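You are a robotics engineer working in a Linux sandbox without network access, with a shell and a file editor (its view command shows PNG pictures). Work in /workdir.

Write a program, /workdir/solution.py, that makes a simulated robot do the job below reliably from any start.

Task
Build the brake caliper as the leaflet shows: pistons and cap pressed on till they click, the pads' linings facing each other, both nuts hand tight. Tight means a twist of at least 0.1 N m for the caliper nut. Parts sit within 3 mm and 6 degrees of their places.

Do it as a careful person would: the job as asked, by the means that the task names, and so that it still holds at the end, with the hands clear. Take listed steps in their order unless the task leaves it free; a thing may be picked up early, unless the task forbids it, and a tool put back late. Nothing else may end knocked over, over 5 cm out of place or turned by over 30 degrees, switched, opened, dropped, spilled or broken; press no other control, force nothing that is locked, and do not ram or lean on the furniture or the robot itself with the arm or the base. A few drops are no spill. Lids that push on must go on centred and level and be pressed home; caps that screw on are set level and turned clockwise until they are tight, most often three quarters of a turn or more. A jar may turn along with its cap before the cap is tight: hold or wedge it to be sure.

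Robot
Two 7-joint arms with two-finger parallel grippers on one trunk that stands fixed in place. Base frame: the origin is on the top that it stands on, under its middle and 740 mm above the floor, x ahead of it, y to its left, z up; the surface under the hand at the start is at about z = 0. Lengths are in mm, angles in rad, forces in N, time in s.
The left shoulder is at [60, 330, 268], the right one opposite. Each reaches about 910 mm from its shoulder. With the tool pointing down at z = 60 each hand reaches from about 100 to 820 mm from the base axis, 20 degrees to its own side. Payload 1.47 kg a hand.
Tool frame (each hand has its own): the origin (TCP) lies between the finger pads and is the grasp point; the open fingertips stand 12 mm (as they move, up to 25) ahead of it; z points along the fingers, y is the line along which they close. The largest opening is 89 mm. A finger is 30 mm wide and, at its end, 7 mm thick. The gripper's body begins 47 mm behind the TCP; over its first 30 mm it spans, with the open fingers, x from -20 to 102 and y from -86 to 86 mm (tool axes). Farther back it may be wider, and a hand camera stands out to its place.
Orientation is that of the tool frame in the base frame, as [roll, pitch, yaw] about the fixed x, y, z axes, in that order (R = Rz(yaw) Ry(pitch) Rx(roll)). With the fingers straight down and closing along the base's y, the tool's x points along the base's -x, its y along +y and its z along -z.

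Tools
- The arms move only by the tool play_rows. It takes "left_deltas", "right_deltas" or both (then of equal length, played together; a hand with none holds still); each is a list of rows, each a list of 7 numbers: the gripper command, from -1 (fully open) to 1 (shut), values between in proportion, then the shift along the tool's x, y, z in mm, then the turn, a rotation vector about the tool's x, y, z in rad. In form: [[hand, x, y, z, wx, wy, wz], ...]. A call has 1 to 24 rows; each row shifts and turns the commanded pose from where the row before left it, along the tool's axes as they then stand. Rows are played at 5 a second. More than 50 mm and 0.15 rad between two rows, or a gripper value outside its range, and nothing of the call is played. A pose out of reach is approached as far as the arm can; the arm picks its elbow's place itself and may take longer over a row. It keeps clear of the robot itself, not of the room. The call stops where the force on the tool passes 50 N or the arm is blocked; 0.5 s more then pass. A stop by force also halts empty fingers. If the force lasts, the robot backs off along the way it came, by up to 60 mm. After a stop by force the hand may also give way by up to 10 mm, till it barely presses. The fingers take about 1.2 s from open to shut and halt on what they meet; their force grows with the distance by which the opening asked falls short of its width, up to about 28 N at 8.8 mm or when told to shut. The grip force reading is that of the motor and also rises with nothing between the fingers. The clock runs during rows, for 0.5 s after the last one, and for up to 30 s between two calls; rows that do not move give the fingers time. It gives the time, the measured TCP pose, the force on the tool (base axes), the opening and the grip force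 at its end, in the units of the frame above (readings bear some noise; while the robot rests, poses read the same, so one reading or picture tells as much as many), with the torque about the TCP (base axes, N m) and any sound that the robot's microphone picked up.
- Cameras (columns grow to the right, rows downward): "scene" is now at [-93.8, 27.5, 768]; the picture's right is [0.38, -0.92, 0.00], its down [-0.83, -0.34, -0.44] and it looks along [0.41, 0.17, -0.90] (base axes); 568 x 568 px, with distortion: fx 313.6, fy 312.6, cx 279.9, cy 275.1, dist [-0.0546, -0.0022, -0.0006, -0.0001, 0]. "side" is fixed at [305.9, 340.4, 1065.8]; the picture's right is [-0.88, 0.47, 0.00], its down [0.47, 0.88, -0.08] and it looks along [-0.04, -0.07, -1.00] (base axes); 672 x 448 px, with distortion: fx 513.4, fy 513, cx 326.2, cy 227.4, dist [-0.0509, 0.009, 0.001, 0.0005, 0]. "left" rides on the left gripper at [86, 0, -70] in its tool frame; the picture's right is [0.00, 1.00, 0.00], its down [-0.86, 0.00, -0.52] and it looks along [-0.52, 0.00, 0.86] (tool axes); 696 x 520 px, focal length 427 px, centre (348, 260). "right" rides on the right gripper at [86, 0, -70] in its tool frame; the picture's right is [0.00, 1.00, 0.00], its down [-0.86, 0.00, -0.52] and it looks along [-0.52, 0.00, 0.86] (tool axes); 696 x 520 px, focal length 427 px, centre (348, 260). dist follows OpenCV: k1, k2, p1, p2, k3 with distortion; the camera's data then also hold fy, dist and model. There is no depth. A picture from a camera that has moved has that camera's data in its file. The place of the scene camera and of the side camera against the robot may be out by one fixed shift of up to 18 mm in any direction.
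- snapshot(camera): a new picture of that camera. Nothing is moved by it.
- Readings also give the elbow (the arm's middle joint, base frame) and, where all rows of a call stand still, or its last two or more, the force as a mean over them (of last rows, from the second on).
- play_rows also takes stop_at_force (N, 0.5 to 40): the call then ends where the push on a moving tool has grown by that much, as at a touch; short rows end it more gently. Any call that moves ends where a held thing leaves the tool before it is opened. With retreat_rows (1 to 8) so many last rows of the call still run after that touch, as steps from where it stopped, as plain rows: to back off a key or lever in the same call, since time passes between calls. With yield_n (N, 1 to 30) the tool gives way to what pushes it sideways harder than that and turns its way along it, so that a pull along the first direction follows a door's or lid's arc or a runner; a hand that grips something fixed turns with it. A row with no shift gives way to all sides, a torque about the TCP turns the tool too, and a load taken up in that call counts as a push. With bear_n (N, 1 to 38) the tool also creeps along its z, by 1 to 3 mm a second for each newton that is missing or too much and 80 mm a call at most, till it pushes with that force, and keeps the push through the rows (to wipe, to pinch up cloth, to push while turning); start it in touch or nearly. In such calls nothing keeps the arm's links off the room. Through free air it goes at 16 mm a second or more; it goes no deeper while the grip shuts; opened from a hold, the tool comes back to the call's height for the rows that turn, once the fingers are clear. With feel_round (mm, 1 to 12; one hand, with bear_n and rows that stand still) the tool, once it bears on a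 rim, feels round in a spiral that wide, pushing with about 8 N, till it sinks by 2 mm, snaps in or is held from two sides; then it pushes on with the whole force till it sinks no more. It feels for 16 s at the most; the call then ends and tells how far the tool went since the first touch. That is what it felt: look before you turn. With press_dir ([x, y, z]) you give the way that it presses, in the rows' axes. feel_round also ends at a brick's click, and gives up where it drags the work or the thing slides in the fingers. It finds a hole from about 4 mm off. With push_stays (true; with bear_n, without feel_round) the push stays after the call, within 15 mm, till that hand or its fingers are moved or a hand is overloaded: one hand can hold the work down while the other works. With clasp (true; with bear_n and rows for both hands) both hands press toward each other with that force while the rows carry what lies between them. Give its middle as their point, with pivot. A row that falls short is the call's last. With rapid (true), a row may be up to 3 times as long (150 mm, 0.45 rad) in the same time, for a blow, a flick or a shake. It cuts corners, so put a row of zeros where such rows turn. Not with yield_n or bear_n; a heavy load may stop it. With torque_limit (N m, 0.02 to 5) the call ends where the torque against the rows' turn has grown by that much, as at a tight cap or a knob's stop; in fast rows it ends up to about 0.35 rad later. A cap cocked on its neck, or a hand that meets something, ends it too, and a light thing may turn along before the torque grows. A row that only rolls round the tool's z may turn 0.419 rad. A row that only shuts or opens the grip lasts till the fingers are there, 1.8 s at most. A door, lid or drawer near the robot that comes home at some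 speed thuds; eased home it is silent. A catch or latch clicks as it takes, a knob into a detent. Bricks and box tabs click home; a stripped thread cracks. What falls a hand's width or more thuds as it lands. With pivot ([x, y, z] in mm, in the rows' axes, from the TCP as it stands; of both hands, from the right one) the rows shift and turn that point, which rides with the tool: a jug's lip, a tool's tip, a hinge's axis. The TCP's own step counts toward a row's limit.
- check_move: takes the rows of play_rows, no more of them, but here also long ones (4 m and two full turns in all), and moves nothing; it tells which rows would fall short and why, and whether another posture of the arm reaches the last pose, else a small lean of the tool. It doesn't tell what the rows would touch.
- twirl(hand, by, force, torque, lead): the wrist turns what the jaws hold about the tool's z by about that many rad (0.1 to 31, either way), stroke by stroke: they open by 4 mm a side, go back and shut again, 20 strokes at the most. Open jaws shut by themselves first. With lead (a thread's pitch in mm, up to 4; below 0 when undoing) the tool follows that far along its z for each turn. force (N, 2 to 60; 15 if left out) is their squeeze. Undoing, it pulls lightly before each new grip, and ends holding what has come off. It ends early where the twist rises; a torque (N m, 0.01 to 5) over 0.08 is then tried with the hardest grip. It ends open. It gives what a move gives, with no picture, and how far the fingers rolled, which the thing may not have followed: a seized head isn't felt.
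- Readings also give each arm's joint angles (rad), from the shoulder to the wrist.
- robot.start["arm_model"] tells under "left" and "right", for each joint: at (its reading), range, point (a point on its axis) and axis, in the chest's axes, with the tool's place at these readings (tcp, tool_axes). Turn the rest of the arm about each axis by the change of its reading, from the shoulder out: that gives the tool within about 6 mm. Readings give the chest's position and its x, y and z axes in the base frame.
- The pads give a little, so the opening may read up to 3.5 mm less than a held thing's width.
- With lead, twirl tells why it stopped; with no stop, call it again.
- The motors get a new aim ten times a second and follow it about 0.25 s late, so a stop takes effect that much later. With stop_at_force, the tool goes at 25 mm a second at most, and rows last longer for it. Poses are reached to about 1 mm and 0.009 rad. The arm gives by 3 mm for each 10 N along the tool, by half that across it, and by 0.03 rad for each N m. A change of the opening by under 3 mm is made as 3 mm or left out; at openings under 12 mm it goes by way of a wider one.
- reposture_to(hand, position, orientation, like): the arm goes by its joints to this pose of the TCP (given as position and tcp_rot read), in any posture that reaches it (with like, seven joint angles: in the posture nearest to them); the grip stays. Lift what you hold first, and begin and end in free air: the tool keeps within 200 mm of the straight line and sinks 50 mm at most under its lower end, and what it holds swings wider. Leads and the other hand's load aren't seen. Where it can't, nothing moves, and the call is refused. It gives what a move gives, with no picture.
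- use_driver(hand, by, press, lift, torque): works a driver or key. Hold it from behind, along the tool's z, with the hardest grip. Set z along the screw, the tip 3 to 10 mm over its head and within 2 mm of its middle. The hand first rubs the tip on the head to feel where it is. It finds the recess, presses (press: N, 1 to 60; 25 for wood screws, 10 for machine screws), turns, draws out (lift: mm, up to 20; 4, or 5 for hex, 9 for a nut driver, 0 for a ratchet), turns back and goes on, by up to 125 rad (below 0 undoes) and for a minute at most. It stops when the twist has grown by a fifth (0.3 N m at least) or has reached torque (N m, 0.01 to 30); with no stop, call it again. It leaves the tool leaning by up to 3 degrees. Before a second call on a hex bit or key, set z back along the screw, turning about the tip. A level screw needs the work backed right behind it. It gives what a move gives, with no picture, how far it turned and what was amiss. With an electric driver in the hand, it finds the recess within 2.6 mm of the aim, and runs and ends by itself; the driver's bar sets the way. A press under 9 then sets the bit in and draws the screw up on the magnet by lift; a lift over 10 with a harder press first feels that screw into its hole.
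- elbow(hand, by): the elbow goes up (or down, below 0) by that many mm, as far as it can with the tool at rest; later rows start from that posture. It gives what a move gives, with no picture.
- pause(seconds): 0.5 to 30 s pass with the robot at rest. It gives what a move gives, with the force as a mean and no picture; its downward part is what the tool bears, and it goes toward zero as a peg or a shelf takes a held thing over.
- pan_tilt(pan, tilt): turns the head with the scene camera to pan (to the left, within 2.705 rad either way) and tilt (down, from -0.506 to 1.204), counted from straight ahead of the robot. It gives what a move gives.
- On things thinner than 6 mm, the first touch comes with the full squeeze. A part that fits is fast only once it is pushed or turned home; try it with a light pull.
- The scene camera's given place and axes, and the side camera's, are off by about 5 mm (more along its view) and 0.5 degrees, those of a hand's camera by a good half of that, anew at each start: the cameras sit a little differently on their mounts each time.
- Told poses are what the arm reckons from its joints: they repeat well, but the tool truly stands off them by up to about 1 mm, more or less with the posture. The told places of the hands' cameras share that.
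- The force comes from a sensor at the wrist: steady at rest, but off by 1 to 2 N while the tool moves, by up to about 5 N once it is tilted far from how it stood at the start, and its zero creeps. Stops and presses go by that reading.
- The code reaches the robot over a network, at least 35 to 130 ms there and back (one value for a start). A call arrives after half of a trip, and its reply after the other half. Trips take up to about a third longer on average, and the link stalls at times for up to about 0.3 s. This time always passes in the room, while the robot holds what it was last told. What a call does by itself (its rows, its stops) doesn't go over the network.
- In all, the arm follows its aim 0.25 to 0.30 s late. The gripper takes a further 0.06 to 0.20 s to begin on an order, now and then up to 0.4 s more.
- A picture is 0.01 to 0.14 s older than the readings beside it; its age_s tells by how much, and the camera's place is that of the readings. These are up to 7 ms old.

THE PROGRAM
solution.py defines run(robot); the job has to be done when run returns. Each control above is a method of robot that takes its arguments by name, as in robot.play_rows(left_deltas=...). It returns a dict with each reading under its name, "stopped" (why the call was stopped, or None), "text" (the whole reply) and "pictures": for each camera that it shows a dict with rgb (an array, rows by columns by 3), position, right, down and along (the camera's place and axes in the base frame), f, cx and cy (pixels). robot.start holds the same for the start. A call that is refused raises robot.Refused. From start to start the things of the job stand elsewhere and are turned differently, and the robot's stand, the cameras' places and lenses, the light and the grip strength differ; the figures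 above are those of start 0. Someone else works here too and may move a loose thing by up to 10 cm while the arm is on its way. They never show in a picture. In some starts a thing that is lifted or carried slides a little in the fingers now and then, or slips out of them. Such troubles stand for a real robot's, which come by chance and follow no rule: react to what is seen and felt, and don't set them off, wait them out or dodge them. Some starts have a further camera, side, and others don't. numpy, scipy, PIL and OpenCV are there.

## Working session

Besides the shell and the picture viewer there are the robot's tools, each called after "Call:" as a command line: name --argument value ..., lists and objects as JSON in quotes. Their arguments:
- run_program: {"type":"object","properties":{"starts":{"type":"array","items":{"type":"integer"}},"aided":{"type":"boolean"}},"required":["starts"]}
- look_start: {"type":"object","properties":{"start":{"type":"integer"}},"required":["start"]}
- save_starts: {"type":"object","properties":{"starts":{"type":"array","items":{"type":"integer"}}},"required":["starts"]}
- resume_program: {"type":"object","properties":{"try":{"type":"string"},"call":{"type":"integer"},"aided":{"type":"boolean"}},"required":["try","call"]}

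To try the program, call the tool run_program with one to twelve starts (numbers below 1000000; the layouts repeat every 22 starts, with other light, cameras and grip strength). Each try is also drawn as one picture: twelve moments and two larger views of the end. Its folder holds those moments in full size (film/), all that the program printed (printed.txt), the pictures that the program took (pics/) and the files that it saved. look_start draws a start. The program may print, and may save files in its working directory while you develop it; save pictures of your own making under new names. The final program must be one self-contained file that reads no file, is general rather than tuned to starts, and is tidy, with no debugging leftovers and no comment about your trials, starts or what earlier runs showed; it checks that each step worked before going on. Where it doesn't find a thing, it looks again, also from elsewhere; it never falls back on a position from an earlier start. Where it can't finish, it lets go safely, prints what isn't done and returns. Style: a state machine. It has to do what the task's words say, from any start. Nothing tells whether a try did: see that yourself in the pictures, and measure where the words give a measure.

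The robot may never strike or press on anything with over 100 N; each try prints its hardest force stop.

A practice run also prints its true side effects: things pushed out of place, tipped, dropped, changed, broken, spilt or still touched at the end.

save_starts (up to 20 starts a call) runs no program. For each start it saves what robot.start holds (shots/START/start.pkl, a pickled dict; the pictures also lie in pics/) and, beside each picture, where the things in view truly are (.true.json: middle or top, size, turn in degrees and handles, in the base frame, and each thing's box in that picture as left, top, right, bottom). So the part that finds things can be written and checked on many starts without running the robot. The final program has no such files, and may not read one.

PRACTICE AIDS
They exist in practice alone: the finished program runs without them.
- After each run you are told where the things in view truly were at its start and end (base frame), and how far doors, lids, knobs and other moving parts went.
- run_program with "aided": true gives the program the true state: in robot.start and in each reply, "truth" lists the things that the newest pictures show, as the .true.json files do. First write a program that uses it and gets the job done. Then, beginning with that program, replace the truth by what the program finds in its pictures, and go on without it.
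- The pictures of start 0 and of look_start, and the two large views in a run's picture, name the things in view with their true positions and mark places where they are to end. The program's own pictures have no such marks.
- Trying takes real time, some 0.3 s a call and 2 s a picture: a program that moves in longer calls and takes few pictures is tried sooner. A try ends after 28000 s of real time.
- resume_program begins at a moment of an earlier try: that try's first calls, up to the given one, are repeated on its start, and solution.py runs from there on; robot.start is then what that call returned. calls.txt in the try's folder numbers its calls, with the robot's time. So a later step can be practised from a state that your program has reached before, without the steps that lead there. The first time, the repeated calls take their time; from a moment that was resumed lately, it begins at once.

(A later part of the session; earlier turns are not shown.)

```bash
cd /workdir && cat dev/src/c_vision.py dev/src/e_kin.py dev/src/f_camera.py
```

```text
# --------------------------------------------------------------------------- pictures

class View:
    """A picture with its camera; `blind` marks the pixels that are left out."""

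    def __init__(self, picture, pose):
        self.picture, self.rgb, self.pose = picture, picture["rgb"], pose
        self.focal = np.array([picture["f"], picture.get("fy", picture["f"])])
        self.middle = np.array([picture["cx"], picture["cy"]]) - 0.5
        self.warp = picture.get("dist", (0, 0))[:2]
        self.size = np.array(self.rgb.shape[1::-1])
        self.blind = np.zeros(self.rgb.shape[:2], np.uint8)
        self.smooth = cv2.GaussianBlur(self.rgb.astype(np.float32), (0, 0), 0.7)
        self._directions = None

    @property
    def eye(self):
        return self.pose[:3, 3]

    def project(self, points):
        local = (points - self.eye) @ self.pose[:3, :3]
        flat = local[..., :2] / np.maximum(local[..., 2:], 1.0)
        square = np.minimum((flat ** 2).sum(-1, keepdims=True), 3.0)
        return flat * (1 + self.warp[0] * square + self.warp[1] * square ** 2) * self.focal + self.middle

    def on_plane(self, pixels, z):
        seen = flat = (np.asarray(pixels, float) - self.middle) / self.focal
        for _ in range(5):
            square = (flat ** 2).sum(-1, keepdims=True)
            flat = seen / (1 + self.warp[0] * square + self.warp[1] * square ** 2)
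        rays = flat @ self.pose[:3, :2].T + self.pose[:3, 2]
        return self.eye + rays * (z - self.eye[2]) / np.minimum(rays[..., 2:], -0.05)

    def shows(self, pixels, border=3):
        inside = ((pixels > border) & (pixels < self.size - 1 - border)).all(-1)
        index = np.clip(pixels, 0, self.size - 1).astype(int)
        return inside & (self.blind[index[..., 1], index[..., 0]] == 0)

    def blank(self, points):
        """Leaves out the part of the picture that the points span."""
        pixels = np.clip(self.project(points), -3000, 3000).round().astype(np.int32)
        cv2.fillConvexPoly(self.blind, cv2.convexHull(pixels), 1)

    def scale_at(self, point):
        """Pixels to the millimetre."""
        return self.focal[0] / max((point - self.eye) @ self.pose[:3, 2], 1.0)

    def from_above(self, low, high, scale):
        """The table between two corners as this camera would see it if it were turned to look straight down."""
        x, y = np.meshgrid(np.arange(low[0], high[0], 1 / scale), np.arange(high[1], low[1], -1 / scale))
        pixels = self.project(np.dstack([x, y, 0 * x]))
        blur = max(0.35 * self.scale_at([x.mean(), y.mean(), 0]) / scale, 0.1)
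        picture = {"rgb": sample(cv2.GaussianBlur(self.rgb, (0, 0), blur), pixels), "f": scale * self.eye[2],
                   "cx": (self.eye[0] - low[0]) * scale + 0.5, "cy": (high[1] - self.eye[1]) * scale + 0.5}
        view = View(picture, shift(*self.eye) @ turn(PI * X))
        view.blind[~self.shows(pixels)] = 1
        return view

    @property
    def directions(self):
        """For each pixel the doubled angle of its edge's normal as a complex number, 0 where it is flat."""
        if self._directions is None:
            tone = np.log(self.smooth + 25)
            gx, gy = (cv2.Sobel(tone, cv2.CV_32F, dx, 1 - dx, scale=1 / 8) for dx in (1, 0))
            power = (gx * gx + gy * gy).sum(2)
            floor = max(8 * np.median(power), 3e-4)
            self._directions = ((gx * gx - gy * gy).sum(2) + 2j * (gx * gy).sum(2)) / (power + floor)
            self._directions[self.blind > 0] = 0
        return self._directions


def sample(image, pixels):
    grid = np.asarray(pixels, np.float32).reshape(len(pixels), -1, 2)
    values = cv2.remap(image, grid, None, cv2.INTER_LINEAR, borderMode=cv2.BORDER_REPLICATE)
    return values.reshape(*np.shape(pixels)[:-1], -1)


def drawn_edges(view, shape, pose, others=(), outline_only=False):
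    """The edge samples of a shape that a view should show: indices, pixels and normals in the picture."""
    index = shape.visible(apply(inverse(pose), view.eye), outline_only)
    for other in others:
        index = index[~other.hides(apply(pose, shape.points[index]), view.eye)]
    pixels = view.project(apply(pose, shape.points[index]))
    along = view.project(apply(pose, shape.points[index] + shape.tangents[index])) - pixels
    kept = norm(along) > 0.3 * view.scale_at(apply(pose, shape.centre))
    return index[kept], pixels[kept], unit(along[kept]) @ [[0, 1], [-1, 0]]


def measured_edges(view, shape, pose, reach, others=(), outline_only=False):
    """Follows each drawn edge sample up to `reach` pixels to the edge in the picture.

    Gives the samples' points, the pixels found, the normals and how clear each edge is (0 to 1).
    """
    index, pixels, normals = drawn_edges(view, shape, pose, others, outline_only)
    kept = view.shows(pixels)
    index, pixels, normals = index[kept], pixels[kept], normals[kept]
    if len(index) == 0:
        return np.zeros((0, 3)), pixels, normals, np.zeros(0)
    offsets = np.arange(-np.ceil(reach) - 2, np.ceil(reach) + 2.1, 0.5)
    line = pixels[:, None] + normals[:, None] * offsets[:, None]
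    sideways = (normals @ [[0, 1], [-1, 0]])[:, None]
    profile = np.mean([sample(view.smooth, line + sideways * k) for k in (-1, 0, 1)], axis=0)
    profile /= profile.mean(1, keepdims=True) + 25
    step = norm(profile[:, 4:-2] - profile[:, 2:-4])
    ridge = (profile[:, 3:-3] - np.maximum(profile[:, :-6], profile[:, 6:]))[..., 1:].sum(2)
    strength = np.where(shape.is_line[index, None], ridge, step)
    before, here, after = strength[:, :-2], strength[:, 1:-1], strength[:, 2:]
    offsets = offsets[4:-4]
    clarity = np.maximum(here, 0) / (np.maximum(here, 0) + 0.06) * ((here >= before) & (here > after))
    best = np.arange(len(index)), (clarity * np.exp(-0.7 * (offsets / reach) ** 2)).argmax(1)
    fine = 0.25 * (after[best] - before[best]) / np.maximum(2 * here[best] - before[best] - after[best], 1e-6)
    found = pixels + normals * (offsets[best[1]] + np.clip(fine, -0.25, 0.25))[:, None]
    return shape.points[index], found, normals, clarity[best]


def fit(views, shape, pose, slack, reaches=(6, 4, 2.5, 1.5), others=(), outline_only=False):
    """Moves a pose till the shape's edges lie on those in the views.

    `slack` tells how far each of the six coordinates may be out.
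    """
    start, stiffness = pose, 1 / np.square(slack)
    for reach in reaches:
        edges = [measured_edges(view, shape, pose, reach, others, outline_only) for view in views]
        for _ in range(4):
            matrix, pull = np.diag(stiffness), -stiffness * difference(pose, start)
            for view, (points, found, normals, clarity) in zip(views, edges):
                world = apply(pose, points)
                pixels = view.project(world)
                miss = ((found - pixels) * normals).sum(1)
                slope = np.stack([((view.project(world + 0.1 * axis) - pixels) * normals).sum(1) * 10
                                  for axis in (X, Y, Z)], 1)
                jacobian = np.c_[slope, np.cross(world - pose[:3, 3], slope)]
                weight = clarity ** 2 / (1 + (miss / (0.4 * reach)) ** 2) ** 2
                matrix += (jacobian.T * weight) @ jacobian
                pull += (jacobian.T * weight) @ miss
            pose = nudged(pose, np.linalg.solve(matrix, pull))
    return pose


def balanced(normals):
    """Weights under which no single direction of edges outvotes the others."""
    sectors = (np.angle((normals @ [1, 1j]) ** 2) % (2 * PI) * 3 / PI).astype(int)
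    weights = 1 / (np.bincount(sectors)[sectors] + 0.08 * len(normals))
    return weights / weights.sum()


def likeness(view, shape, pose, others=(), outline_only=False):
    """How well the picture's edges run along the shape's (1 at best), and what share of them is in view."""
    index, pixels, normals = drawn_edges(view, shape, pose, others, outline_only)
    kept = view.shows(pixels)
    if kept.sum() < 8:
        return 0.0, 0.0
    pixels, normals = pixels[kept], normals[kept]
    near = np.round(pixels[:, None] + normals[:, None] * np.array([[-0.8], [0], [0.8]])).astype(int)
    expected = (normals @ [1, -1j]) ** 2
    agreement = (view.directions[near[..., 1], near[..., 0]] * expected[:, None]).real.max(1)
    return float(agreement @ balanced(normals)), kept.mean()


def slide(view, shape, pose, radius, others=(), outline_only=False):
    """Slides the shape's drawn edges up to `radius` pixels over the picture: the best score and its shift."""
    _, pixels, normals = drawn_edges(view, shape, pose, others, outline_only)
    if len(pixels) < 8:
        return 0.0, np.zeros(2)
    radius = int(radius)
    pixels = np.round(np.clip(pixels, -view.size, 2 * view.size)).astype(int)
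    low, high = pixels.min(0), pixels.max(0) + 1
    pattern = np.zeros((high - low)[::-1], np.complex64)
    np.add.at(pattern, (pixels[:, 1] - low[1], pixels[:, 0] - low[0]), (normals @ [1, 1j]) ** 2 * balanced(normals))
    planes = [a.view(np.float32).reshape(*a.shape, 2) for a in (view.directions, pattern)]
    cut = np.float32([[1, 0, radius - low[0]], [0, 1, radius - low[1]]])
    window = cv2.warpAffine(planes[0], cut, tuple(high - low + 2 * radius), flags=cv2.INTER_NEAREST)
    _, score, _, where = cv2.minMaxLoc(cv2.matchTemplate(window, planes[1], cv2.TM_CCORR))
    return score, np.array(where, float) - radius


def search(view, shape, poses, radius, others=()):
    """Slides each pose up to `radius` mm level with the table: (score, pose) pairs, the best first."""
    results = []
    for pose in poses:
        centre = apply(pose, shape.points.mean(0))
        score, offset = slide(view, shape, pose, radius * view.scale_at(centre), others)
        results.append((score, shift(*(view.on_plane(view.project(centre) + offset, centre[2]) - centre)) @ pose))
    return sorted(results, key=lambda result: -result[0])


# --------------------------------------------------------------------------- the arms' kinematics

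WIDEST = 88.9
GIVE = 0.15  # mm that the tool gives sideways for each newton
UPPER_ARM, FOREARM, WRIST = np.array([52.5, 0, 293]), np.array([-77.5, 0, 342.5]), np.array([-76, 0, 247])
DOWN = turn(PI * Y)


def beads(*balls, step=1.0):
    """Fills a chain of balls (x, y, z, radius) with more of them, `step` radii apart."""
    balls = np.array(balls, float)
    chain = [balls[:1]]
    for a, b in zip(balls, balls[1:]):
        chain.append(np.linspace(a, b, int(np.ceil(norm(b[:3] - a[:3]) / (step * min(a[3], b[3])))) + 1)[1:])
    return np.vstack(chain)


LINK_BALLS = [
    beads((0, 0, -250, 50), (0, 0, -30, 48), (0, -15, 0, 48)),
    beads((0, 62, 0, 48), (0, 72, 90, 38), (0, 0, 175, 48), step=1.4),
    beads((-52.5, 0, -100, 46), (-48, 5, -45, 46), (0, 18, 0, 47), step=1.6),
    beads((0, -75, 0, 42), (-65, -70, 45, 40), (-77.5, 0, 100, 46), (-77.5, 0, 190, 44), step=1.2),
    beads((0, 0, -160, 42), (0, -60, -85, 27), (0, -62, 0, 34), step=1.8),
    beads((0, 0, 0, 36), (-76, 0, 8, 42), (-76, 0, 85, 42)),
]
HEAD_BALLS = np.vstack([beads((0, 0, 10, 46), (0, 0, 70, 46)), beads((45, 0, 105, 32), (-50, 10, 130, 45)),
                        beads((-15, 0, 140, 32), (-140, 0, 700, 32), step=1.5), [(-130, 0, 800, 150)]])


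def finger_length(gap):
    """How far the fingertips stand ahead of the TCP: they swing forward as they close."""
    return np.sqrt(55.0 ** 2 - (gap / 2 - 9.0) ** 2) - 29.7


def hand_balls(gap):
    """The hand as balls in the tool frame: the bulky ones, and the fine ones of the fingers."""
    half, tip = gap / 2, finger_length(gap)
    bulky = [(92, 0, -83, 23), (55, 0, -112, 14), (-42, 0, -103, 26)]
    fine = []
    for side in (1, -1):
        bulky += [(0, 24 * side, -79, 34), (0, 18 * side, -125, 39), (0, side * (44 + 0.75 * half), -45 - 0.55 * half, 14)]
        fine += [(x, side * (half + 3.4), tip - z, 3.4) for x in np.linspace(-12.6, 12.6, 7) for z in (3.4, 9, 16, 25, 36)]
        fine += [(x, side * (half + 10), tip - z, 5) for x in (-3.5, 3.5) for z in (14, 22, 31)]
        fine += [(0, side * (half + 12), tip - 43, 11), (0, side * (half + 26), tip - 59, 11)]
    return np.array(bulky, float), np.array(fine, float)


def about(axis, angles):
    """A stack of turns about y (1) or z (2)."""
    i, j = (axis + 1) % 3, (axis + 2) % 3
    turns = np.zeros((len(angles), 3, 3))
    turns[:, axis, axis] = 1
    turns[:, i, i] = turns[:, j, j] = np.cos(angles)
    turns[:, j, i] = np.sin(angles)
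    turns[:, i, j] = -turns[:, j, i]
    return turns


def placed_balls(rotations, origins, balls):
    centres = balls[:, :3] @ rotations.transpose(0, 2, 1) + origins[:, None]
    return np.concatenate([centres, np.broadcast_to(balls[:, 3:], centres.shape[:2] + (1,))], 2)


def gap_between(a, b):
    """The least distance between two sets of balls, for each entry of a stack."""
    square = (a[..., :3] ** 2).sum(-1)[..., :, None] + (b[..., :3] ** 2).sum(-1)[..., None, :] \
        - 2 * a[..., :3] @ np.swapaxes(b[..., :3], -1, -2)
    return (np.sqrt(np.maximum(square, 0)) - a[..., :, None, 3] - b[..., None, :, 3]).min((-1, -2))


class Chain:
    """One arm's joints and links. Postures are stacks of seven joint readings."""

    def __init__(self, model, chest):
        self.mirror = np.sign(model["axis"][0][2])
        self.signs = np.array([self.mirror, 1] * 3 + [self.mirror])
        self.shoulder = np.add(model["point"][0], chest)
        self.low, self.high = np.array(model["range"]).T
        self.link_balls = [balls * [1, self.mirror, 1, 1] for balls in LINK_BALLS]

    def links(self, postures):
        """Axes and origin of each link; the last is the tool."""
        angles = np.atleast_2d(postures) * self.signs + [0, 0, 0, 0, 0, 0, PI]
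        axes = list(itertools.accumulate((about(2 - i % 2, angles[:, i]) for i in range(7)), np.matmul))
        shoulder = np.tile(self.shoulder, (len(angles), 1))
        elbow = shoulder + axes[2] @ UPPER_ARM
        wrist = elbow + axes[3] @ FOREARM
        return axes, [shoulder, shoulder, elbow, elbow, wrist, wrist, wrist + axes[5] @ WRIST]

    def tool(self, posture):
        axes, origins = self.links(posture)
        return frame(axes[6][0], origins[6][0])

    def balls(self, postures, *on_tool):
        """The balls of each link, then those of each set that rides on the tool."""
        axes, origins = self.links(postures)
        return [placed_balls(axes[min(i, 6)], origins[min(i, 6)], balls)
                for i, balls in enumerate([*self.link_balls, *on_tool])]

    def headroom(self, postures):
        return np.minimum(postures - self.low, self.high - postures)

    def postures_for(self, pose):
        """Postures all along the arm's self-motion that put the tool at the pose without winding round behind."""
        q7 = np.linspace(self.low[6], self.high[6], 700)
        hand = pose[:3, :3] @ about(2, -q7 - PI)
        back = np.einsum("nji,nj->ni", hand, self.shoulder - pose[:3, 3] + hand @ WRIST)
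        a, b = norm(UPPER_ARM), norm(FOREARM)
        found = []
        with np.errstate(invalid="ignore"):
            q4 = angle_between(UPPER_ARM, FOREARM) + np.arccos((norm(back) ** 2 - a * a - b * b) / (2 * a * b))
            folded = -FOREARM - about(1, -q4) @ UPPER_ARM
            roll = np.arcsin(-back[:, 1] / folded[:, 0])
            for q5 in (roll, PI - roll):
                q6 = np.arctan2(folded[:, 0] * np.cos(q5), folded[:, 2]) - np.arctan2(back[:, 0], back[:, 2])
                upper = hand @ about(1, -q6) @ about(2, -q5) @ about(1, -q4)
                q1, q3 = np.arctan2(upper[:, 1, 2], upper[:, 0, 2]), np.arctan2(upper[:, 2, 1], -upper[:, 2, 0])
                q2 = np.arccos(upper[:, 2, 2])
                found += [np.c_[q1, q2, q3, q4, q5, q6, q7], np.c_[q1 + PI, -q2, q3 + PI, q4, q5, q6, q7]]
            found = ((np.vstack(found) + PI) % (2 * PI) - PI) * self.signs
            found = found[(self.headroom(found) > 0.05).all(1) & (np.abs(found[:, 0] + found[:, 2]) < PI)]
        return found[np.unique(np.round(found[:, [0, 2, 4]] / 0.35), axis=0, return_index=True)[1]]

    def follow(self, postures, pose):
        """Where each posture gets to if the tool moves on to the pose by the least joint motion, and its miss."""
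        postures = np.array(postures, ndmin=2)
        for _ in range(40):
            axes, origins = self.links(postures)
            miss = np.c_[(pose[:3, 3] - origins[6]) / 300, rotvec(pose[:3, :3] @ axes[6].transpose(0, 2, 1))]
            if np.median(norm(miss)) < 1e-4:
                break
            joints = np.stack([axes[i][:, :, 2 - i % 2] * self.signs[i] for i in range(7)], 1)
            levers = origins[6][:, None] - np.stack([origins[i] for i in (0, 0, 0, 2, 4, 4, 6)], 1)
            jacobian = np.concatenate([np.cross(joints, levers) / 300, joints], 2)
            miss *= np.minimum(1, 0.15 / np.maximum(norm(miss), 1e-9))[:, None]
            gram = jacobian.transpose(0, 2, 1) @ jacobian + 1e-3 * np.eye(6)
            postures += (jacobian @ np.linalg.solve(gram, miss[..., None]))[..., 0]
        return postures, norm(miss) * 300


# --------------------------------------------------------------------------- the hand cameras

NOMINAL_MOUNT = shift(86, 0, -70) @ turn(-0.5433 * Y) @ turn(PI / 2 * Z)
FINGERTIP_POSE = frame(np.array([Z, X, Y]).T)


def fingertip_shape():
    """The tips of the open fingers, with only those edges that the camera sees against the background."""
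    layers = []
    for side in SIDES:
        layers += [Layer(rectangle(-26, 10.97, -14.6, 14.6, 2.94), *sorted((44.4 * side, 46.4 * side)), edges="tb"),
                   Layer(rectangle(-27, 12.27, -16, 16, 4.2), *sorted((46.4 * side, 51.2 * side)))]
    shape = Shape(layers, 1.0)
    mirrored_eye = 2 * shape.points - apply(inverse(FINGERTIP_POSE), NOMINAL_MOUNT[:3, 3])
    near_tip = shape.points[:, 0] > np.where(np.abs(shape.points[:, 2]) > 48, 0, -22)
    shape.keep(near_tip & ~shape.hides(shape.points, mirrored_eye))
    return shape


def camera_mount(picture):
    """Where a hand camera truly sits in the tool frame, told by where it sees the open fingers."""
    view, tips = View(picture, NOMINAL_MOUNT), fingertip_shape()
    axes = NOMINAL_MOUNT[:3, :3]
    slides = {depth: slide(view, tips, shift(*axes[:, 2] * depth) @ FINGERTIP_POSE, 30, outline_only=True)
              for depth in range(-7, 8)}
    depth = max(slides, key=lambda key: slides[key][0])
    pose = shift(*axes @ [*slides[depth][1] / view.scale_at(5 * Z), depth]) @ FINGERTIP_POSE
    pose = fit([view], tips, pose, [4, 4, 4, 0.01, 0.01, 0.01], outline_only=True)
    return FINGERTIP_POSE @ inverse(pose) @ NOMINAL_MOUNT


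def finger_corners(gap):
    """Corners, in the tool frame, of convex pieces that cover the fingers."""
    half, tip = gap / 2, finger_length(gap)
    blade = [(15.2, -0.5, 0.8), (16.6, 1.5, -0.5), (16.6, 7.5, -0.5), (15.2, -0.5, 42), (16.6, 8, 42), (9, 20, 22)]
    links = [(9, 20, 22), (12, -1, 40), (14, 42, 48), (20, -half, 85), (20, 50, 85)]
    return [np.array([(x * edge, side * (half + out), tip - back) for x, out, back in piece for edge in SIDES])
            for piece in (blade, links) for side in SIDES]


def grasp_seen(view, shape, grasp):
    """The pose of a held part in the tool frame; it may have slid or swivelled between the jaws."""
    steady = fit([view], shape, grasp, [0.15, 0.15, 1, 0.01, 0.05, 0.02])
    starts = [nudged(grasp, np.array([x, 0, z, 0, pitch, 0]))
              for x, z, pitch in itertools.product(range(-6, 7, 2), range(-6, 9, 2), (-0.24, -0.12, 0, 0.12, 0.24))]
    starts.sort(key=lambda pose: -likeness(view, shape, pose)[0])
    slid = [fit([view], shape, pose, [1, 0.15, 2, 0.01, 0.15, 0.02]) for pose in starts[:8]]
    return max([steady, *slid], key=lambda pose: likeness(view, shape, pose)[0] + 0.12 * (pose is steady)
               - 0.01 * norm(difference(pose, grasp) * [2, 1, 1, 15, 15, 15]))
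```

```bash
cd /workdir && cat dev/src/g_arm.py dev/src/h_find.py
```

```text
# --------------------------------------------------------------------------- moving the arms

class Setback(Exception):
    """A step did not work; it may be tried again."""


class Room:
    """What the arms have to keep clear of: the things on the table, the walls and the shelf overhead."""

    def __init__(self):
        unseen = Shape([Layer(rectangle(130, 700, -700, 700), 0, 150), Layer(rectangle(400, 700, -200, 700), 0, 255)], 100)
        self.things = [Thing(Kind("unseen table", unseen, any_colour, 0, []), np.eye(4))]
        self.back, self.right = 635.0, -480.0

    def clearance(self, balls, ignored=()):
        centres, radii = balls[..., :3], balls[..., 3]
        x, y, z = np.moveaxis(centres, -1, 0)
        gaps = np.minimum.reduce([z, self.back - x, y - self.right, np.maximum(self.back - 270 - x, 710 - z)]) - radii
        for thing in self.things:
            near = norm(centres - thing.centre) - thing.shape.radius - radii < 50
            if thing not in ignored and near.any():
                gaps[near] = np.minimum(gaps[near], thing.distance(centres[near]) - radii[near])
        return gaps.min(-1)

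    def admits(self, tool, gaps, ignored):
        """Whether a hand can come straight down to the pose and work there with these openings."""
        for gap in gaps:
            for balls, margin in zip(hand_balls(gap), (6.0, 0.3)):
                origins = tool[:3, 3] + np.outer((0, 8, 18, 30), Z)
                if self.clearance(placed_balls(tool[None, :3, :3], origins, balls), ignored).min() < margin:
                    return False
        return True

    def all(self, *kinds):
        return [thing for thing in self.things if thing.kind in kinds]

    def floor(self, kind, point):
        """The height at which a thing of the kind is likely to rest at a point: on the table, a board or its rails."""
        if kind.wobble < 0.01:
            return 0.0
        boards = self.all(PAD_BOARD, PARTS_BOARD, BODY)
        around = np.c_[circle(15, point[:2]), np.full(48, 15)]
        if kind in FLAT_PARTS and any(board.distance(around).min() < 0 for board in boards):
            return 2 * BOARD_TOP
        return BOARD_TOP * any(board.distance([*point[:2], 4]) < 0 for board in boards)


class Rig:
    """The robot with its newest readings."""

    def __init__(self, robot):
        self.robot, self.reading, self.room = robot, robot.start, Room()
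        self.chance = np.random.default_rng(0)
        self.arms = [Arm(self, name) for name in ("left", "right")]

    def call(self, control, **arguments):
        self.reading = getattr(self.robot, control)(**arguments)
        return self.reading


class Arm(Chain):
    EFFORT = np.array([1.0, 1.0, 0.8, 0.8, 0.6, 0.6, 0.3])
    PARKED = {"left": (-2.2, -0.1, 0, 2.1, 0, 1.14, 0), "right": (0.05, -0.6, 0, 2.2, 0, 1.54, 0)}

    def __init__(self, rig, name):
        super().__init__(rig.reading["arm_model"][name], rig.reading["chest position"])
        self.rig, self.room, self.name = rig, rig.room, name
        self.aim, self.command = self.pose, -1.0
        self.load = self.grasp = None
        self.parked = np.array(self.PARKED[name], float)
        self.mount = camera_mount(rig.reading["pictures"][name])

    @property
    def other(self):
        return next(arm for arm in self.rig.arms if arm is not self)

    def read(self, quantity):
        return np.array(self.rig.reading[f"{self.name}_{quantity}"], float)

    @property
    def pose(self):
        return frame(Rotation.from_euler("xyz", self.read("tcp_rot")).as_matrix(), self.read("position"))

    @property
    def posture(self):
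        return self.read("joint angles")

    @property
    def gap(self):
        return float(np.clip(self.read("finger_gap"), 0, WIDEST))

    def spare(self, postures, other_posture, gap, hand_margin=15.0):
        """By how many mm each posture keeps all safety distances."""
        fingers = [(0, side * (gap / 2 + out), finger_length(gap) - back, 18)
                   for side in SIDES for out, back in ((3, 11), (12, 38))]
        if self.load:
            fingers += [(*point, 3) for point in apply(self.grasp, self.load.shape.points[::15])]
        *links, bulky, fingers = self.balls(postures, hand_balls(gap)[0], np.array(fingers))
        hand, inner = np.hstack([bulky, fingers]), np.hstack(links[:3])
        foreign = np.hstack(self.other.balls(other_posture, hand_balls(WIDEST)[0]))
        return np.min([gap_between(links[3], np.hstack(links[:2])) * 3 - 140,
                       gap_between(links[4], inner) - 34,
                       gap_between(np.hstack([links[5], hand]), inner) - 25,
                       gap_between(bulky, np.hstack(links[3:5])) * 2 - 30,
                       gap_between(np.hstack([*links[2:], hand]), foreign) - 28,
                       gap_between(np.hstack(links[2:]), HEAD_BALLS) - 30,
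                       gap_between(hand, HEAD_BALLS) - 8,
                       self.room.clearance(np.hstack(links[1:]), [self.load]) - 22,
                       self.room.clearance(hand, [self.load]) - hand_margin,
                       self.headroom(np.atleast_2d(postures)).min(1) * 200 - 10], axis=0)

    def effort(self, a, b):
        return norm((a - b) * self.EFFORT)

    def posture_for(self, poses, gap=WIDEST, start=None):
        """The best posture at the first pose from which the tool can go on through the others, and its cost."""
        first = postures = self.postures_for(poses[0])
        spare = np.full(len(first), 25.0)
        for index, pose in enumerate(poses):
            if len(first) == 0:
                break
            postures, miss = self.follow(postures, pose)
            spare = np.minimum(spare, self.spare(postures, self.other.parked, gap, -100 if index else 15))
            kept = (spare > 0) & (miss < 1)
            first, postures, spare = first[kept], postures[kept], spare[kept]
        if len(first) == 0:
            return None, np.inf
        costs = self.effort(first, self.posture if start is None else start) + self.effort(first, postures)
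        costs += 1 - spare / 25 + 2 * (first[:, 5] < 0)
        return first[costs.argmin()], costs.min()

    def route_to(self, goal):
        """Postures that lead clear of everything to the goal: two random trees grow till they meet."""
        ends, chance = np.array([self.posture, goal]), self.rig.chance
        cramped = self.spare(ends, self.other.posture, self.gap) - 2

        def advance(a, b):
            line = np.linspace(a, b, int(np.abs(b - a).max() / 0.035) + 2)
            needed = (cramped + 40 * np.abs(line[:, None] - ends).max(2)).min(1, initial=3)
            clear = self.spare(line, self.other.posture, self.gap) > needed
            return clear.all(), b if clear.all() else line[int(clear.argmin() * 0.8)]

        def grow(tree, target):
            branch = tree[self.effort(np.array([path[-1] for path in tree]), target).argmin()]
            arrived, end = advance(branch[-1], target)
            tree.append([*branch, end])
            return arrived

        def divided(path, longest):
            return [posture for a, b in zip(path, path[1:]) for posture in np.linspace(a, b, int(self.effort(a, b) / longest) + 2)[1:]]

        def shortened(path):
            kept, path = path[:1], divided(path, 0.3)
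            while path:
                farthest = next((i for i in range(len(path) - 1, 0, -1) if advance(kept[-1], path[i])[0]), 0)
                kept, path = [*kept, path[farthest]], path[farthest + 1:]
            return kept

        trees = [[[end]] for end in ends]
        for attempt in range(2000):
            one, other = trees[::1 if attempt % 2 else -1]
            spread = min(0.04 * attempt, 1.2) * chance.uniform(0.2, 1)
            target = ends[0] + (ends[1] - ends[0]) * chance.random() + chance.normal(0, spread, 7)
            grow(one, np.clip(target, self.low, self.high))
            if grow(other, one[-1][-1]):
                return divided(shortened(shortened(trees[1][-1] + trees[0][-1][-2::-1])[::-1]), 0.9)
        raise Setback(f"no clear way for the {self.name} arm")

    def call(self, control, **arguments):
        reply = self.rig.call(control, **arguments)
        if self.load and ("left the tool" in (reply["stopped"] or "") or self.gap < 3):
            name, self.load = self.load.kind.name, None
            raise Setback(f"the {name} slipped out of the fingers")
        return reply

    def swing(self, posture):
        """Goes straight to a nearby posture; a step that the robot refuses is made in halves."""
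        pose = self.tool(posture)
        try:
            reply = self.call("reposture_to", hand=self.name, position=pose[:3, 3].tolist(), like=posture.tolist(),
                              orientation=Rotation.from_matrix(pose[:3, :3]).as_euler("xyz").tolist())
        except self.rig.robot.Refused:
            if self.effort(self.posture, posture) < 0.2:
                raise
            halfway = (self.posture + posture) / 2
            self.swing(halfway)
            if self.effort(self.posture, halfway) > 0.5 * self.effort(halfway, posture):
                raise
            return self.swing(posture)
        self.aim = pose
        if reply["stopped"]:
            raise Setback(reply["stopped"])

    def travel(self, goal):
        for posture in self.route_to(goal):
            self.swing(posture)

    def park(self):
        if self.effort(self.posture, self.parked) > 0.2:
            self.travel(self.parked)

    def reach(self, poses):
        """Brings the tool to the first pose, in a posture from which it can go on through the others."""
        posture, _ = self.posture_for(poses, self.gap)
        if posture is None:
            raise Setback(f"out of the {self.name} arm's reach")
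        self.other.park()
        self.travel(posture)

    def rows_to(self, pose, step):
        change = difference(inverse(self.aim) @ pose, np.eye(4))
        count = int(max(norm(change[:3]) / step, norm(change[3:]) / 0.12)) + 1
        return [[self.command, *turn(-change[3:] * i / count)[:3, :3] @ change[:3] / count, *change[3:] / count]
                for i in range(count)]

    def play(self, rows, **options):
        for first in range(0, len(rows), 24):
            part = np.array(rows[first:first + 24], float).tolist()
            reply = self.call("play_rows", **{f"{self.name}_deltas": part}, **options)
            if reply["stopped"]:
                break
        return reply

    def move(self, pose, step, **options):
        """Moves the tool straight to the pose and tells whether it was stopped on the way."""
        stopped = self.play(self.rows_to(pose, step), **options)["stopped"]
        off = norm(difference(self.pose, pose) * [1, 1, 1, 100, 100, 100])
        self.aim = self.pose if stopped or off > 2 else pose
        return bool(stopped)

    def glide(self, pose, step=10.0):
        """Moves the tool straight to the pose through what should be free air."""
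        if self.move(pose, step):
            raise Setback(self.rig.reading["stopped"])

    def rise(self, height):
        self.glide(shift(z=height) @ self.aim)

    def withdraw(self):
        """Lifts the hand clear of the things on the table, and opens it if it is empty."""
        self.aim = self.pose
        if not self.load and self.command > -1:
            self.open_to(self.gap + 6)
        if self.pose[2, 3] < 160:
            self.move(shift(z=min(170 - self.pose[2, 3], 50)) @ self.aim, 8)
        if not self.load and self.command > -1:
            self.open_to(WIDEST)

    def still(self, count=1):
        return [[self.command, 0, 0, 0, 0, 0, 0]] * count

    def open_to(self, gap):
        self.command = float(np.clip(1 - 2 * gap / WIDEST, -1, 1))
        return self.play(self.still())

    def look(self):
        self.call("pause", seconds=0.5)
        picture = self.rig.robot.snapshot(camera=self.name)["pictures"][self.name]
        view = View(picture, self.pose @ self.mount)
        for finger in finger_corners(self.gap):
            view.blank(apply(self.pose, finger))
        if self.load:
            self.grasp = grasp_seen(View(picture, self.mount), self.load.shape, self.grasp)
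            view.blank(apply(self.pose @ self.grasp, self.load.shape.corners))
        return view


# --------------------------------------------------------------------------- finding things

TABLE = np.array([(70, -540), (500, 620)], float)
BACK_OF_TABLE = np.array([(380, -250), (680, 550)], float)
SURE, DOUBTFUL = 0.58, 0.45
MOUNTS = np.array([(60, 330), (60, -330), (0, 0)])
FINE = (4, 2.5, 1.5)


def slack_of(kind, height):
    return [10, 10, height, kind.wobble, kind.wobble, 0.2]


def along_sight(view, shape, pose, rise):
    """The pose raised without changing its place in the view."""
    sight = view.eye - apply(pose, shape.centre)
    return shift(*sight * rise / sight[2]) @ pose


def colour_share(view, thing):
    """What share of the thing's image has its colour."""
    middle = view.project(thing.centre)
    rim = hull(view.project(apply(thing.pose, thing.shape.corners))) - middle
    inner, outer = (sample(view.smooth, np.vstack([middle + rim * k for k in sizes])) for sizes in ((0.25, 0.5, 0.75), (1.7, 2.2)))
    return thing.kind.colour(inner, outer).mean()


def rated(views, kind, pose, others=()):
    """The thing at that pose, with a score for how much the views look like it."""
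    thing = Thing(kind, pose)
    scores, shares = np.array([likeness(view, kind.shape, pose, others) for view in views]).T
    if shares.max() > 0:
        scores *= [0.4 + 0.6 * colour_share(view, thing) if share else 0 for view, share in zip(views, shares)]
        thing.score = float(np.average(scores, weights=shares) * np.sqrt(shares.max()))
    return thing


def is_free(things, view, kind, point):
    """Whether a thing of the kind could lie at the point and be seen there."""
    if norm(MOUNTS - point[:2]).min() < 70:
        return False
    sight = point + unit(view.eye - point) * np.r_[0, Shape.RAY_STEPS][:, None]
    for thing in things:
        if thing.kind is PAD_BOARD and kind is not PARTS_BOARD:
            taken = norm(apply(inverse(thing.pose), point)[:2] - SOCKETS).min() < 13
        else:
            taken = thing.kind is not PARTS_BOARD and min(thing.distance(sight).min(), norm(thing.centre - point) - 8) < 5
        if taken:
            return False
    return True


def sightings(view, kind, ways, room, things, area=TABLE):
    """Rough poses at which a view may show a thing of the kind that is none of the known things, the best first."""
    shape = kind.shape
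    seen = view.on_plane(np.array([(0, 0), (1, 0), (0, 0.7), (1, 0.7), (0.5, 1)]) * view.size, 0)[:, :2]
    low, high = np.maximum(seen.min(0), area[0]), np.minimum(seen.max(0), area[1])
    if (high <= low).any():
        return []
    plan = view.from_above(low - 2 * shape.radius, high + 2 * shape.radius,
                           min(view.scale_at([*(low + high) / 2, 0]), 30 / shape.radius, 2.0))
    for thing in things:
        if thing.kind not in (PAD_BOARD, PARTS_BOARD, LEAFLET):
            for layer in thing.shape.layers:
                plan.blank(apply(thing.pose, layer.corners))
    tiles = np.ceil((high - low) / (0.35 * view.eye[2] * max(1, shape.radius / np.ptp(shape.corners[:, 2])))).astype(int)
    found = []
    for tile in np.ndindex(*tiles):
        place = low + (high - low) * np.add(tile, 0.5) / tiles
        poses = [shift(*place, room.floor(kind, place)) @ way for way in ways]
        found += search(plan, shape, poses, 0.55 * ((high - low) / tiles).max())[:12]
    found.sort(key=lambda entry: -entry[0])
    return (pose for _, pose in found if is_free(things, view, kind, apply(pose, shape.centre)))


def recognised(view, kind, ways, room, things, area=TABLE, places=3):
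    """The likeliest sightings in a view, fitted and rated."""
    groups = {}
    for pose in sightings(view, kind, ways, room, things, area):
        place = next((key for key in groups if norm(key - pose[:3, 3]) < kind.shape.radius), tuple(pose[:3, 3]))
        if place in groups or len(groups) < places:
            groups.setdefault(place, []).append(pose)
    found = []
    for pose in (pose for group in groups.values() for pose in group[:3]):
        rise = room.floor(kind, apply(pose, kind.shape.centre)) - apply(pose, kind.shape.corners)[:, 2].min()
        pose = along_sight(view, kind.shape, pose, rise)
        centre = apply(pose, kind.shape.centre)
        reach = max(4.0, kind.shape.radius * view.scale_at(centre) / 14)
        for start in (pose, shift(*centre) @ turn(PI * Z) @ shift(*-centre) @ pose):
            found.append(rated([view], kind, fit([view], kind.shape, start, slack_of(kind, 4 if kind is HALF else 0.1), (reach, 0.7 * reach, *FINE[1:]))))
    return sorted(found, key=lambda thing: -thing.score)


def distinct(things):
    """The things without those that take the place of an earlier one."""
    kept = []
    for thing in things:
        if all(norm(thing.centre - other.centre) > 1.4 * thing.shape.radius for other in kept):
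            kept.append(thing)
    return kept


def pinned_down(views, kind, poses, others=()):
    """The best that can be made of some rough poses with views from different sides."""
    found = []
    for view, pose in poses:
        heights = [along_sight(view, kind.shape, pose, rise) for rise in np.arange(-12, 12.5, 1.5)]
        pose = max(heights, key=lambda option: sum(likeness(v, kind.shape, option, others)[0] for v in views))
        found.append(rated(views, kind, fit(views, kind.shape, pose, slack_of(kind, 3), (6, *FINE), others), others))
    return max(found, key=lambda thing: thing.score, default=None)


def cloth_in(view):
    """A heap for the cloth that the scene camera shows, if there is any."""
    mask = cv2.morphologyEx(ORANGE(view.smooth, None).astype(np.uint8), cv2.MORPH_CLOSE, np.ones((3, 3)))
    mask = cv2.morphologyEx(mask, cv2.MORPH_OPEN, np.ones((9, 9)))
    heaps = []
    for contour in cv2.findContours(mask, cv2.RETR_EXTERNAL, cv2.CHAIN_APPROX_SIMPLE)[0]:
        outline = hull(view.on_plane(contour[:, 0], 15)[:, :2])
        middle = outline.mean(0)
        if ConvexHull(outline).volume > 15000 and middle[0] > 400 and np.ptp(outline, axis=0).max() < 600:
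            layers = [Layer((outline - middle) * size, 0, top, edges="t") for size, top in ((0.85, 30), (0.65, 110))]
            heaps.append(Thing(Kind("cloth", Shape(layers, 20), ORANGE, 0, []), shift(*middle)))
    return heaps
```

```bash
cd /workdir && cat dev/dbg.py dev/build.sh dev/mock.py dev/mock_world.py dev/setup_mock.py
```

```text
# ---- development hooks
import pickle, time
_LOG = open('log.txt', 'w'); _RIG = []; _SHOTS = []
def log(*a):
    with np.printoptions(precision=2, suppress=True, linewidth=220):
        print(f"{_RIG[-1].reading['time_s']:.0f}" if _RIG else '', *[round(float(v), 2) if isinstance(v, (float, np.floating)) else v for v in a], file=_LOG, flush=True)
def P(pose): return np.r_[pose[:3, 3], np.degrees(rotvec(pose))]
def DP(a, b): return difference(a, b) * [1, 1, 1, 57.3, 57.3, 57.3]
_init = Rig.__init__
def _rig_init(self, robot):
    _init(self, robot); _RIG.append(self)
Rig.__init__ = _rig_init
_CALLS = open('trace.txt', 'w'); _call = Rig.call
def _rig_call(self, control, **k):
    r = _call(self, control, **k)
    h = k.get('hand') or ('left' if 'left_deltas' in k else 'right')
    o = {a: b for a, b in k.items() if 'deltas' not in a and a not in ('like', 'orientation', 'hand', 'position')}
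    print(r['time_s'], control, h, o, r[h + '_position'], 'F', r[h + '_force'], 'M', r[h + '_moment'], 'gap', r[h + '_finger_gap'], r[h + '_grip_force'], (r['stopped'] or '').split(';')[0].replace('the force on the tool changed by as much as was asked', 'TOUCH'), r[h + '_joint angles'] if 'block' in (r['stopped'] or '') else '',
          {a: b for a, b in r.items() if not a.startswith(('left', 'right', 'chest', 'head', 'stop')) and a not in ('text', 'pictures', 'truth', 'time_s', 'stopped')} or '', file=_CALLS, flush=True)
    return r
Rig.call = _rig_call
_look = Arm.look
def _arm_look(self):
    v = _look(self); v.number = len(_SHOTS); _SHOTS.append(1)
    with open('views.pkl', 'ab') as f:
        pickle.dump(dict(png=cv2.imencode('.png', v.rgb)[1], f=v.focal[0], cx=v.middle[0] + .5, cy=v.middle[1] + .5, pose=v.pose, tool=self.pose, gap=self.gap, arm=self.name, t=self.rig.reading['time_s'],
                         things=[(getattr(getattr(t, 'kind', None), 'name', '?'), t.pose, t is self.load) for t in self.room.things], grasp=self.grasp), f)
    print(f'v{v.number}', end=' ', file=_LOG)
    return v
Arm.look = _arm_look
import traceback
_TN = {'piston': 'brake piston', 'pin': 'pad pin', 'pad with its lining up': 'brake pad', 'pad with its lining down': 'brake pad', 'outer half': 'outer caliper half', 'nut': 'caliper nut', 'cap': 'bleed nipple cap'}
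def truth(job):
    T = job.rig.reading.get('truth') or []
    b = [t for t in T if t['name'] == 'caliper body']
    if not b or not job.part: return
    B = shift(*b[0]['centre'][:2]) @ turn(Z * np.radians(b[0]['yaw']))
    log('   TRUE body', b[0]['centre'][:2], b[0]['yaw'], *[(apply(inverse(B), t['centre']).round(1).tolist(), t['tilt']) for t in T if t['name'] == _TN[job.part.kind.name] and norm(apply(inverse(B), t['centre'])[:2]) < 75])
def _wrap(cls, name, after, before=lambda *a: None):
    f = getattr(cls, name) if cls else globals()[name]
    def g(*a, **k):
        pre = before(*a); t = time.process_time()
        try: r = f(*a, **k)
        except Exception as e:
            log('!!', name, repr(e)); raise
        after(r, pre, time.process_time() - t, *a); return r
    g.__name__ = name
    if cls: setattr(cls, name, g)
    else: globals()[name] = g
def _state(r, p, t, j, n):
    x = ()
    if n == 'inspect': x = (j.part.centre, 'tilt', np.degrees(np.arccos(min(1, j.part.pose[2, 2]))), 'score', j.part.score)
    if n == 'pick': x = (j.plan.arm.name, P(j.plan.grasp)[:3], 'lean', np.degrees(lean_of(j.plan.arm.pose)), 'gap', j.plan.arm.gap, j.plan.arm.read('grip_force'), 'q6', j.plan.arm.posture[5], '' if j.plan.layover is None else ('LAYOVER', j.plan.layover[:3, 3], np.degrees(np.arccos(min(1, j.plan.layover[2, 2]))).round()))
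    if n == 'survey': x = [f"{t.kind.name[-6:]}{t.centre.round().astype(int).tolist()}{t.score:.2f}" for t in j.room.things]
    if n in ('press', 'screw'): x = (j.step.fast,)
    if n == 'insert': x = ('q6', j.plan.arm.posture[5])
    log('==', n, p, f'cpu{t:.0f}', *x)
    if n == 'check': truth(j)
if 'Job' in globals():
    for _n in ('survey', 'inspect', 'pick', 'set_down', 'insert', 'press', 'screw', 'check', 'recover', 'finish'):
        _wrap(Job, _n, lambda r, p, t, j, n=_n: _state(r, p, t, j, n), lambda j: j.step.kind.name[-9:] if j.step else '')
    _wrap(Job, 'refit_body', lambda r, p, t, j, v, *a: log('   body', DP(j.body.pose, p), 'z', j.body.pose[2, 3], rated(v, BODY, j.body.pose, j.fitted).score, rated(v, BODY, j.body.pose @ turn(PI * Z), j.fitted).score if a else ''), lambda j, *a: j.body.pose.copy())
    _wrap(Job, 'release', lambda *a: None, lambda j, arm, play: arm.load and log('   release', DP(arm.pose @ arm.grasp, j.part.pose), 'F', arm.read('force')))
    _wrap(None, 'grasp_seen', lambda r, p, t, v, s, g: log('   grasp', DP(r, g), likeness(v, s, r)[0], 'SLID' if norm(DP(r, g) * [1, 1, 1, .3, .3, .3]) > 1 else ''))
    _wrap(None, 'pinned_down', lambda r, p, t, v, k, poses, *a: log('   pinned', k.name[-9:], r.centre - apply(poses[0][1], k.shape.centre), 'tilt', np.degrees(angle_between(r.pose[:3, 2], poses[0][1][:3, 2])), r.score))
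#!/bin/bash
# build.sh [extra files...] : solution.py = src + extras
cd /workdir; cat dev/src/*.py "$@" > solution.py; python3 -c "import ast;ast.parse(open('solution.py').read())"; wc -l solution.py
"""Kinematic mock with perfect perception: checks logic and planning. usage: mock.py layouts..."""
import sys,os,json,glob,pickle,time,traceback
os.environ['OMP_NUM_THREADS']=os.environ['OPENBLAS_NUM_THREADS']='1'
from multiprocessing import Pool
def one(n,fault=None):
    d=f'/tmp/mock{n}'; os.makedirs(d,exist_ok=True); os.chdir(d)
    G={'__name__':'__main__'}; exec(''.join(open(f).read() for f in sorted(glob.glob('/workdir/dev/src/*.py'))),G)
    exec(compile(open('/workdir/dev/mock_world.py').read(),'mock_world','exec'),G)
    exec(open('/workdir/dev/dbg.py').read().replace('Arm.look = _arm_look',''),G)
    out=[]; G['print']=lambda *a,**k: print(*a,**k) if 'file' in k else out.append(' '.join(map(str,a)))
    t=time.time()
    try: G['simulate'](n)
    except Exception: out.append(traceback.format_exc()[-700:])
    L=[l.split() for l in open('log.txt')]; s=''
    for l in L:
        if 'pick' in l and '==' in l: s+=' '+('L' if 'left' in l else 'R')+str(round(float(l[l.index('lean')+1])))+'f'*(float(l[l.index('q6')+1])<0)+'~'*any('LAYOVER' in w for w in l)
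        if 'insert' in l and '==' in l: s+='F'*(float(l[-1])<0)
    return f"{n} {time.time()-t:.0f}s calls {len(open('trace.txt').readlines())}{s} | "+' | '.join(f'{k} x{len(list(g))}' for k,g in __import__('itertools').groupby(out))
if __name__=='__main__':
    with Pool(2,maxtasksperchild=1) as p:
        for r in p.imap_unordered(one,[int(a) for a in sys.argv[1:]]): print(r,flush=True)
import json,glob,pickle,os
WORLD=[]; JOB=[]
def load_world(n):
    T={}
    for f in glob.glob(f'/workdir/shots/{n}/pics/*.true.json'):
        for t in json.load(open(f))['things']: T[(t['name'],tuple(t['centre']))]=t
    for f in glob.glob(f'/workdir/runs/*_start{n+110}/truth.pkl'):
        for t in pickle.load(open(f,'rb'))[0]:
            if not any(k[0]==t['name'] and norm(np.subtract(k[1],t['centre']))<8 for k in T): T[(t['name'],tuple(t['centre']))]=t
    K={'caliper body':BODY,'brake pad board':PAD_BOARD,'caliper parts board':PARTS_BOARD,'outer caliper half':HALF,'brake piston':PISTON,'bleed nipple cap':CAP,'caliper nut':NUT,'brake caliper leaflet':LEAFLET}
    for t in T.values():
        k=K.get(t['name']); yaw,tilt=np.radians([t.get('yaw',0),t.get('tilt',0)])
        if t['name']=='brake pad': k=UPPER_PAD if tilt>1 else LOWER_PAD; yaw+=tilt; tilt=0
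        if 'shirt' in t['name']: WORLD.append(Thing(Kind('cloth',Shape([Layer(circle(105),0,30),Layer(circle(80),0,110)],20),None,0,[]),shift(t['centre'][0]+25,t['centre'][1])))
        if not k: continue
        R=turn(Z*yaw)@turn(Y*tilt) if k is not LEAFLET else turn(Z*yaw)@turn(Y*PI/2)@turn(Z*PI/2)
        P=shift(*t['centre'])@R@shift(*-k.shape.centre); P=shift(z=max(0,t['foot_top_z'][0]))@resting(k.shape,P) if k is not HALF else P
        WORLD.append(Thing(k,P,.9))
    if not any(t.kind is PAD_BOARD for t in WORLD): WORLD.append(Thing(PAD_BOARD,[t for t in WORLD if t.kind is LOWER_PAD][0].pose@shift(55,-45,-18),.9))
    b=[t for t in WORLD if t.kind is PARTS_BOARD][0]
    for t in WORLD:
        if t.kind is NUT and .6<t.pose[2,2]<.9:
            l=apply(inverse(b.pose),t.centre)[:2]; i=np.argmax(abs(l)-[95,90]); c=t.centre
            t.pose=shift(*c)@turn(Z*heading(b.pose[:3,i]*np.sign(l[i])))@turn(Y*np.arccos(t.pose[2,2]))@turn(Z*n)@shift(z=-6)
    b=[t for t in WORLD if t.kind is PAD_BOARD][0]
    WORLD.extend(Thing(PIN,b.pose@shift(*s,9),.9) for s in SOCKETS)
def recognised(view,kind,ways,room,things,area=TABLE,places=3):
    return [Thing(kind,t.pose.copy(),.9) for t in WORLD if t.kind is kind and t is not BOT.held and (t.centre[:2]>area[0]).all() and (t.centre[:2]<area[1]).all() and not any(o.kind is kind and norm(o.centre-t.centre)<10 for o in things)]
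def cloth_in(v): return [t for t in WORLD if t.kind.name=='cloth']
def fit(views,shape,pose,*a,**k): return pose
def search(view,shape,poses,*a,**k): return [(1,p) for p in poses]
def likeness(*a,**k): return .9,1.
def grasp_seen(v,s,g): return g
def camera_mount(p): return NOMINAL_MOUNT
def rated(views,kind,pose,others=()):
    t=Thing(kind,pose); t.score=.9 if any(w.kind is kind and norm(w.centre-t.centre)<3 and (kind is not BODY or w.pose[:3,0]@pose[:3,0]>0) for w in WORLD) else .1; return t
def pinned_down(views,kind,poses,others=()): return max([rated(views,kind,p) for _,p in poses[::-1]],key=lambda t:t.score)
class Bot:
    class Refused(Exception): pass
    def __init__(s,n):
        s.start=pickle.load(open(f'/workdir/shots/{n}/start.pkl','rb')); s.r={k:v for k,v in s.start.items() if k not in('pictures','arm_model')}; s.held=None
        for p in s.start['pictures'].values(): p['rgb']=p['rgb'][:16,:16].copy()
        s.ch={h:Chain(s.start['arm_model'][h],s.start['chest position']) for h in('left','right')}; s.calls=0; s.fault=os.environ.get('FAULT','')
    def T(s,h): return s.ch[h].tool(np.array(s.r[h+'_joint angles']))
    def set(s,h,q):
        s.r[h+'_joint angles']=list(np.round(q,5).tolist()); T=s.T(h); s.r[h+'_position']=T[:3,3].round(2).tolist(); s.r[h+'_tcp_rot']=Rotation.from_matrix(T[:3,:3]).as_euler('xyz').tolist()
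        if s.held and s.hand==h: s.held.pose=T@s.grasp
    def reply(s,stopped=None,**k): s.r['time_s']+=1; s.calls+=1; assert s.calls<4000; return dict(s.r,stopped=stopped,**k)
    def snapshot(s,camera): return s.start
    def pan_tilt(s,**k): return s.reply()
    pause=pan_tilt
    def reposture_to(s,hand,position,orientation,like):
        s.set(hand,like)
        if s.fault:
            r=fault(s,hand)
            if r: return s.reply(r)
        return s.reply()
    def twirl(s,hand,**k):
        T=s.T(hand); nut=min((t for t in WORLD if t.kind is NUT),key=lambda t:norm(t.centre-T[:3,3])); dz=min(2.4,nut.pose[2,3]-106)
        nut.pose=shift(z=-dz)@nut.pose; s.set(hand,s.ch[hand].follow(s.r[hand+'_joint angles'],shift(z=-dz)@T)[0][0]); s.r[hand+'_finger_gap']=21
        return s.reply(TWIRL_STOP if dz<2.4 else None,**{'fingers rolled':dz*5})
    def play_rows(s,left_deltas=None,right_deltas=None,stop_at_force=None,bear_n=None,**k):
        h,rows=('left',left_deltas) if left_deltas else ('right',right_deltas); assert 1<=len(rows)<=24; job=JOB[0]
        for row in rows:
            assert norm(np.array(row[1:4]))<=50 and norm(np.array(row[4:]))<=.15 and abs(row[0])<=1
            T=s.T(h); gap=(1-row[0])/2*WIDEST; tip=apply(T,20*Z)
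            near=min((t for t in WORLD if t.kind in GRIPS),key=lambda t:norm(apply(t.pose,GRIPS[t.kind].point)-tip)); g=GRIPS[near.kind]; close=norm(apply(near.pose,g.point)-tip)<19
            if not s.held and close and gap<g.width<s.r[h+'_finger_gap']: s.held,s.hand,s.grasp=near,h,inverse(T)@near.pose
            if s.held and s.hand==h:
                if gap>GRIPS[s.held.kind].width:
                    p=s.held; s.held=None
                    if p.kind is PISTON and p.pose[2,3]>38: p.pose=shift(z=39.5-p.pose[2,3])@p.pose
                    if .6<p.pose[2,2]<.999: p.pose=shift(*p.centre[:2],apply(p.pose,p.shape.corners)[:,2].min()+1)
                else: gap=GRIPS[s.held.kind].width
            s.r[h+'_finger_gap']=gap; s.r[h+'_grip_force']=20*bool(s.held)
            if bear_n:
                if bear_n>25 and near.pose[2,3]>job.step.seat[2,3]+.1: near.pose=shift(z=job.step.seat[2,3]-near.pose[2,3])@near.pose; return s.reply(heard='snap')
                continue
            N=T@shift(*row[1:4])@turn(row[4:]); q,miss=s.ch[h].follow(s.r[h+'_joint angles'],N)
            if miss[0]>2 or s.ch[h].headroom(q).min()<0: print('FELL SHORT',s.r['time_s'])
            s.set(h,q[0])
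            if stop_at_force and job.step:
                st=job.step
                if s.held and s.held.kind is not PISTON and -3<s.held.pose[2,3]-st.seat[2,3]-st.let_go<0 and norm((s.held.centre-job.body.centre)[:2])<70: return s.reply('the force on the tool changed by as much as was asked')
                if gap<1 and close and N[2,3]-finger_length(0)<apply(near.pose,near.shape.corners)[:,2].max(): return s.reply('the force on the tool changed by as much as was asked')
        return s.reply()
TWIRL_STOP='torque'
def fault(s,hand): pass
def simulate(n):
    global BOT
    load_world(n); BOT=Bot(n); JOB.append(Job(BOT)); JOB[0].run()
import sys; sys.path.insert(0,'/workdir/dev')
import common
exec(open('/workdir/dev/mock_world.py').read(),common.__dict__)
from common import *
def setup(n):
    WORLD.clear(); load_world(n); job=Job(Bot(n)); job.room.things=[t for t in WORLD if t.kind not in (HALF,)]; job.body=job.room.all(BODY)[0]
    b=job.room.all(PAD_BOARD)[0]; job.room.back,job.room.right=b.centre[0]+405,min(b.centre[1]-905,-480)
    for a in job.rig.arms: job.rig.reading[a.name+'_joint angles']=a.parked
    return job
def why(arm,pose,gap):
    q=arm.postures_for(pose)
    if len(q)==0: return 'no ik'
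    p=arm.parts(q,arm.other.parked,gap,-100); i=p.min(1).argmax(); return f"{p[i].min():.0f}@{p[i].argmin()}"+'f'*int(q[i,5]<0)
```

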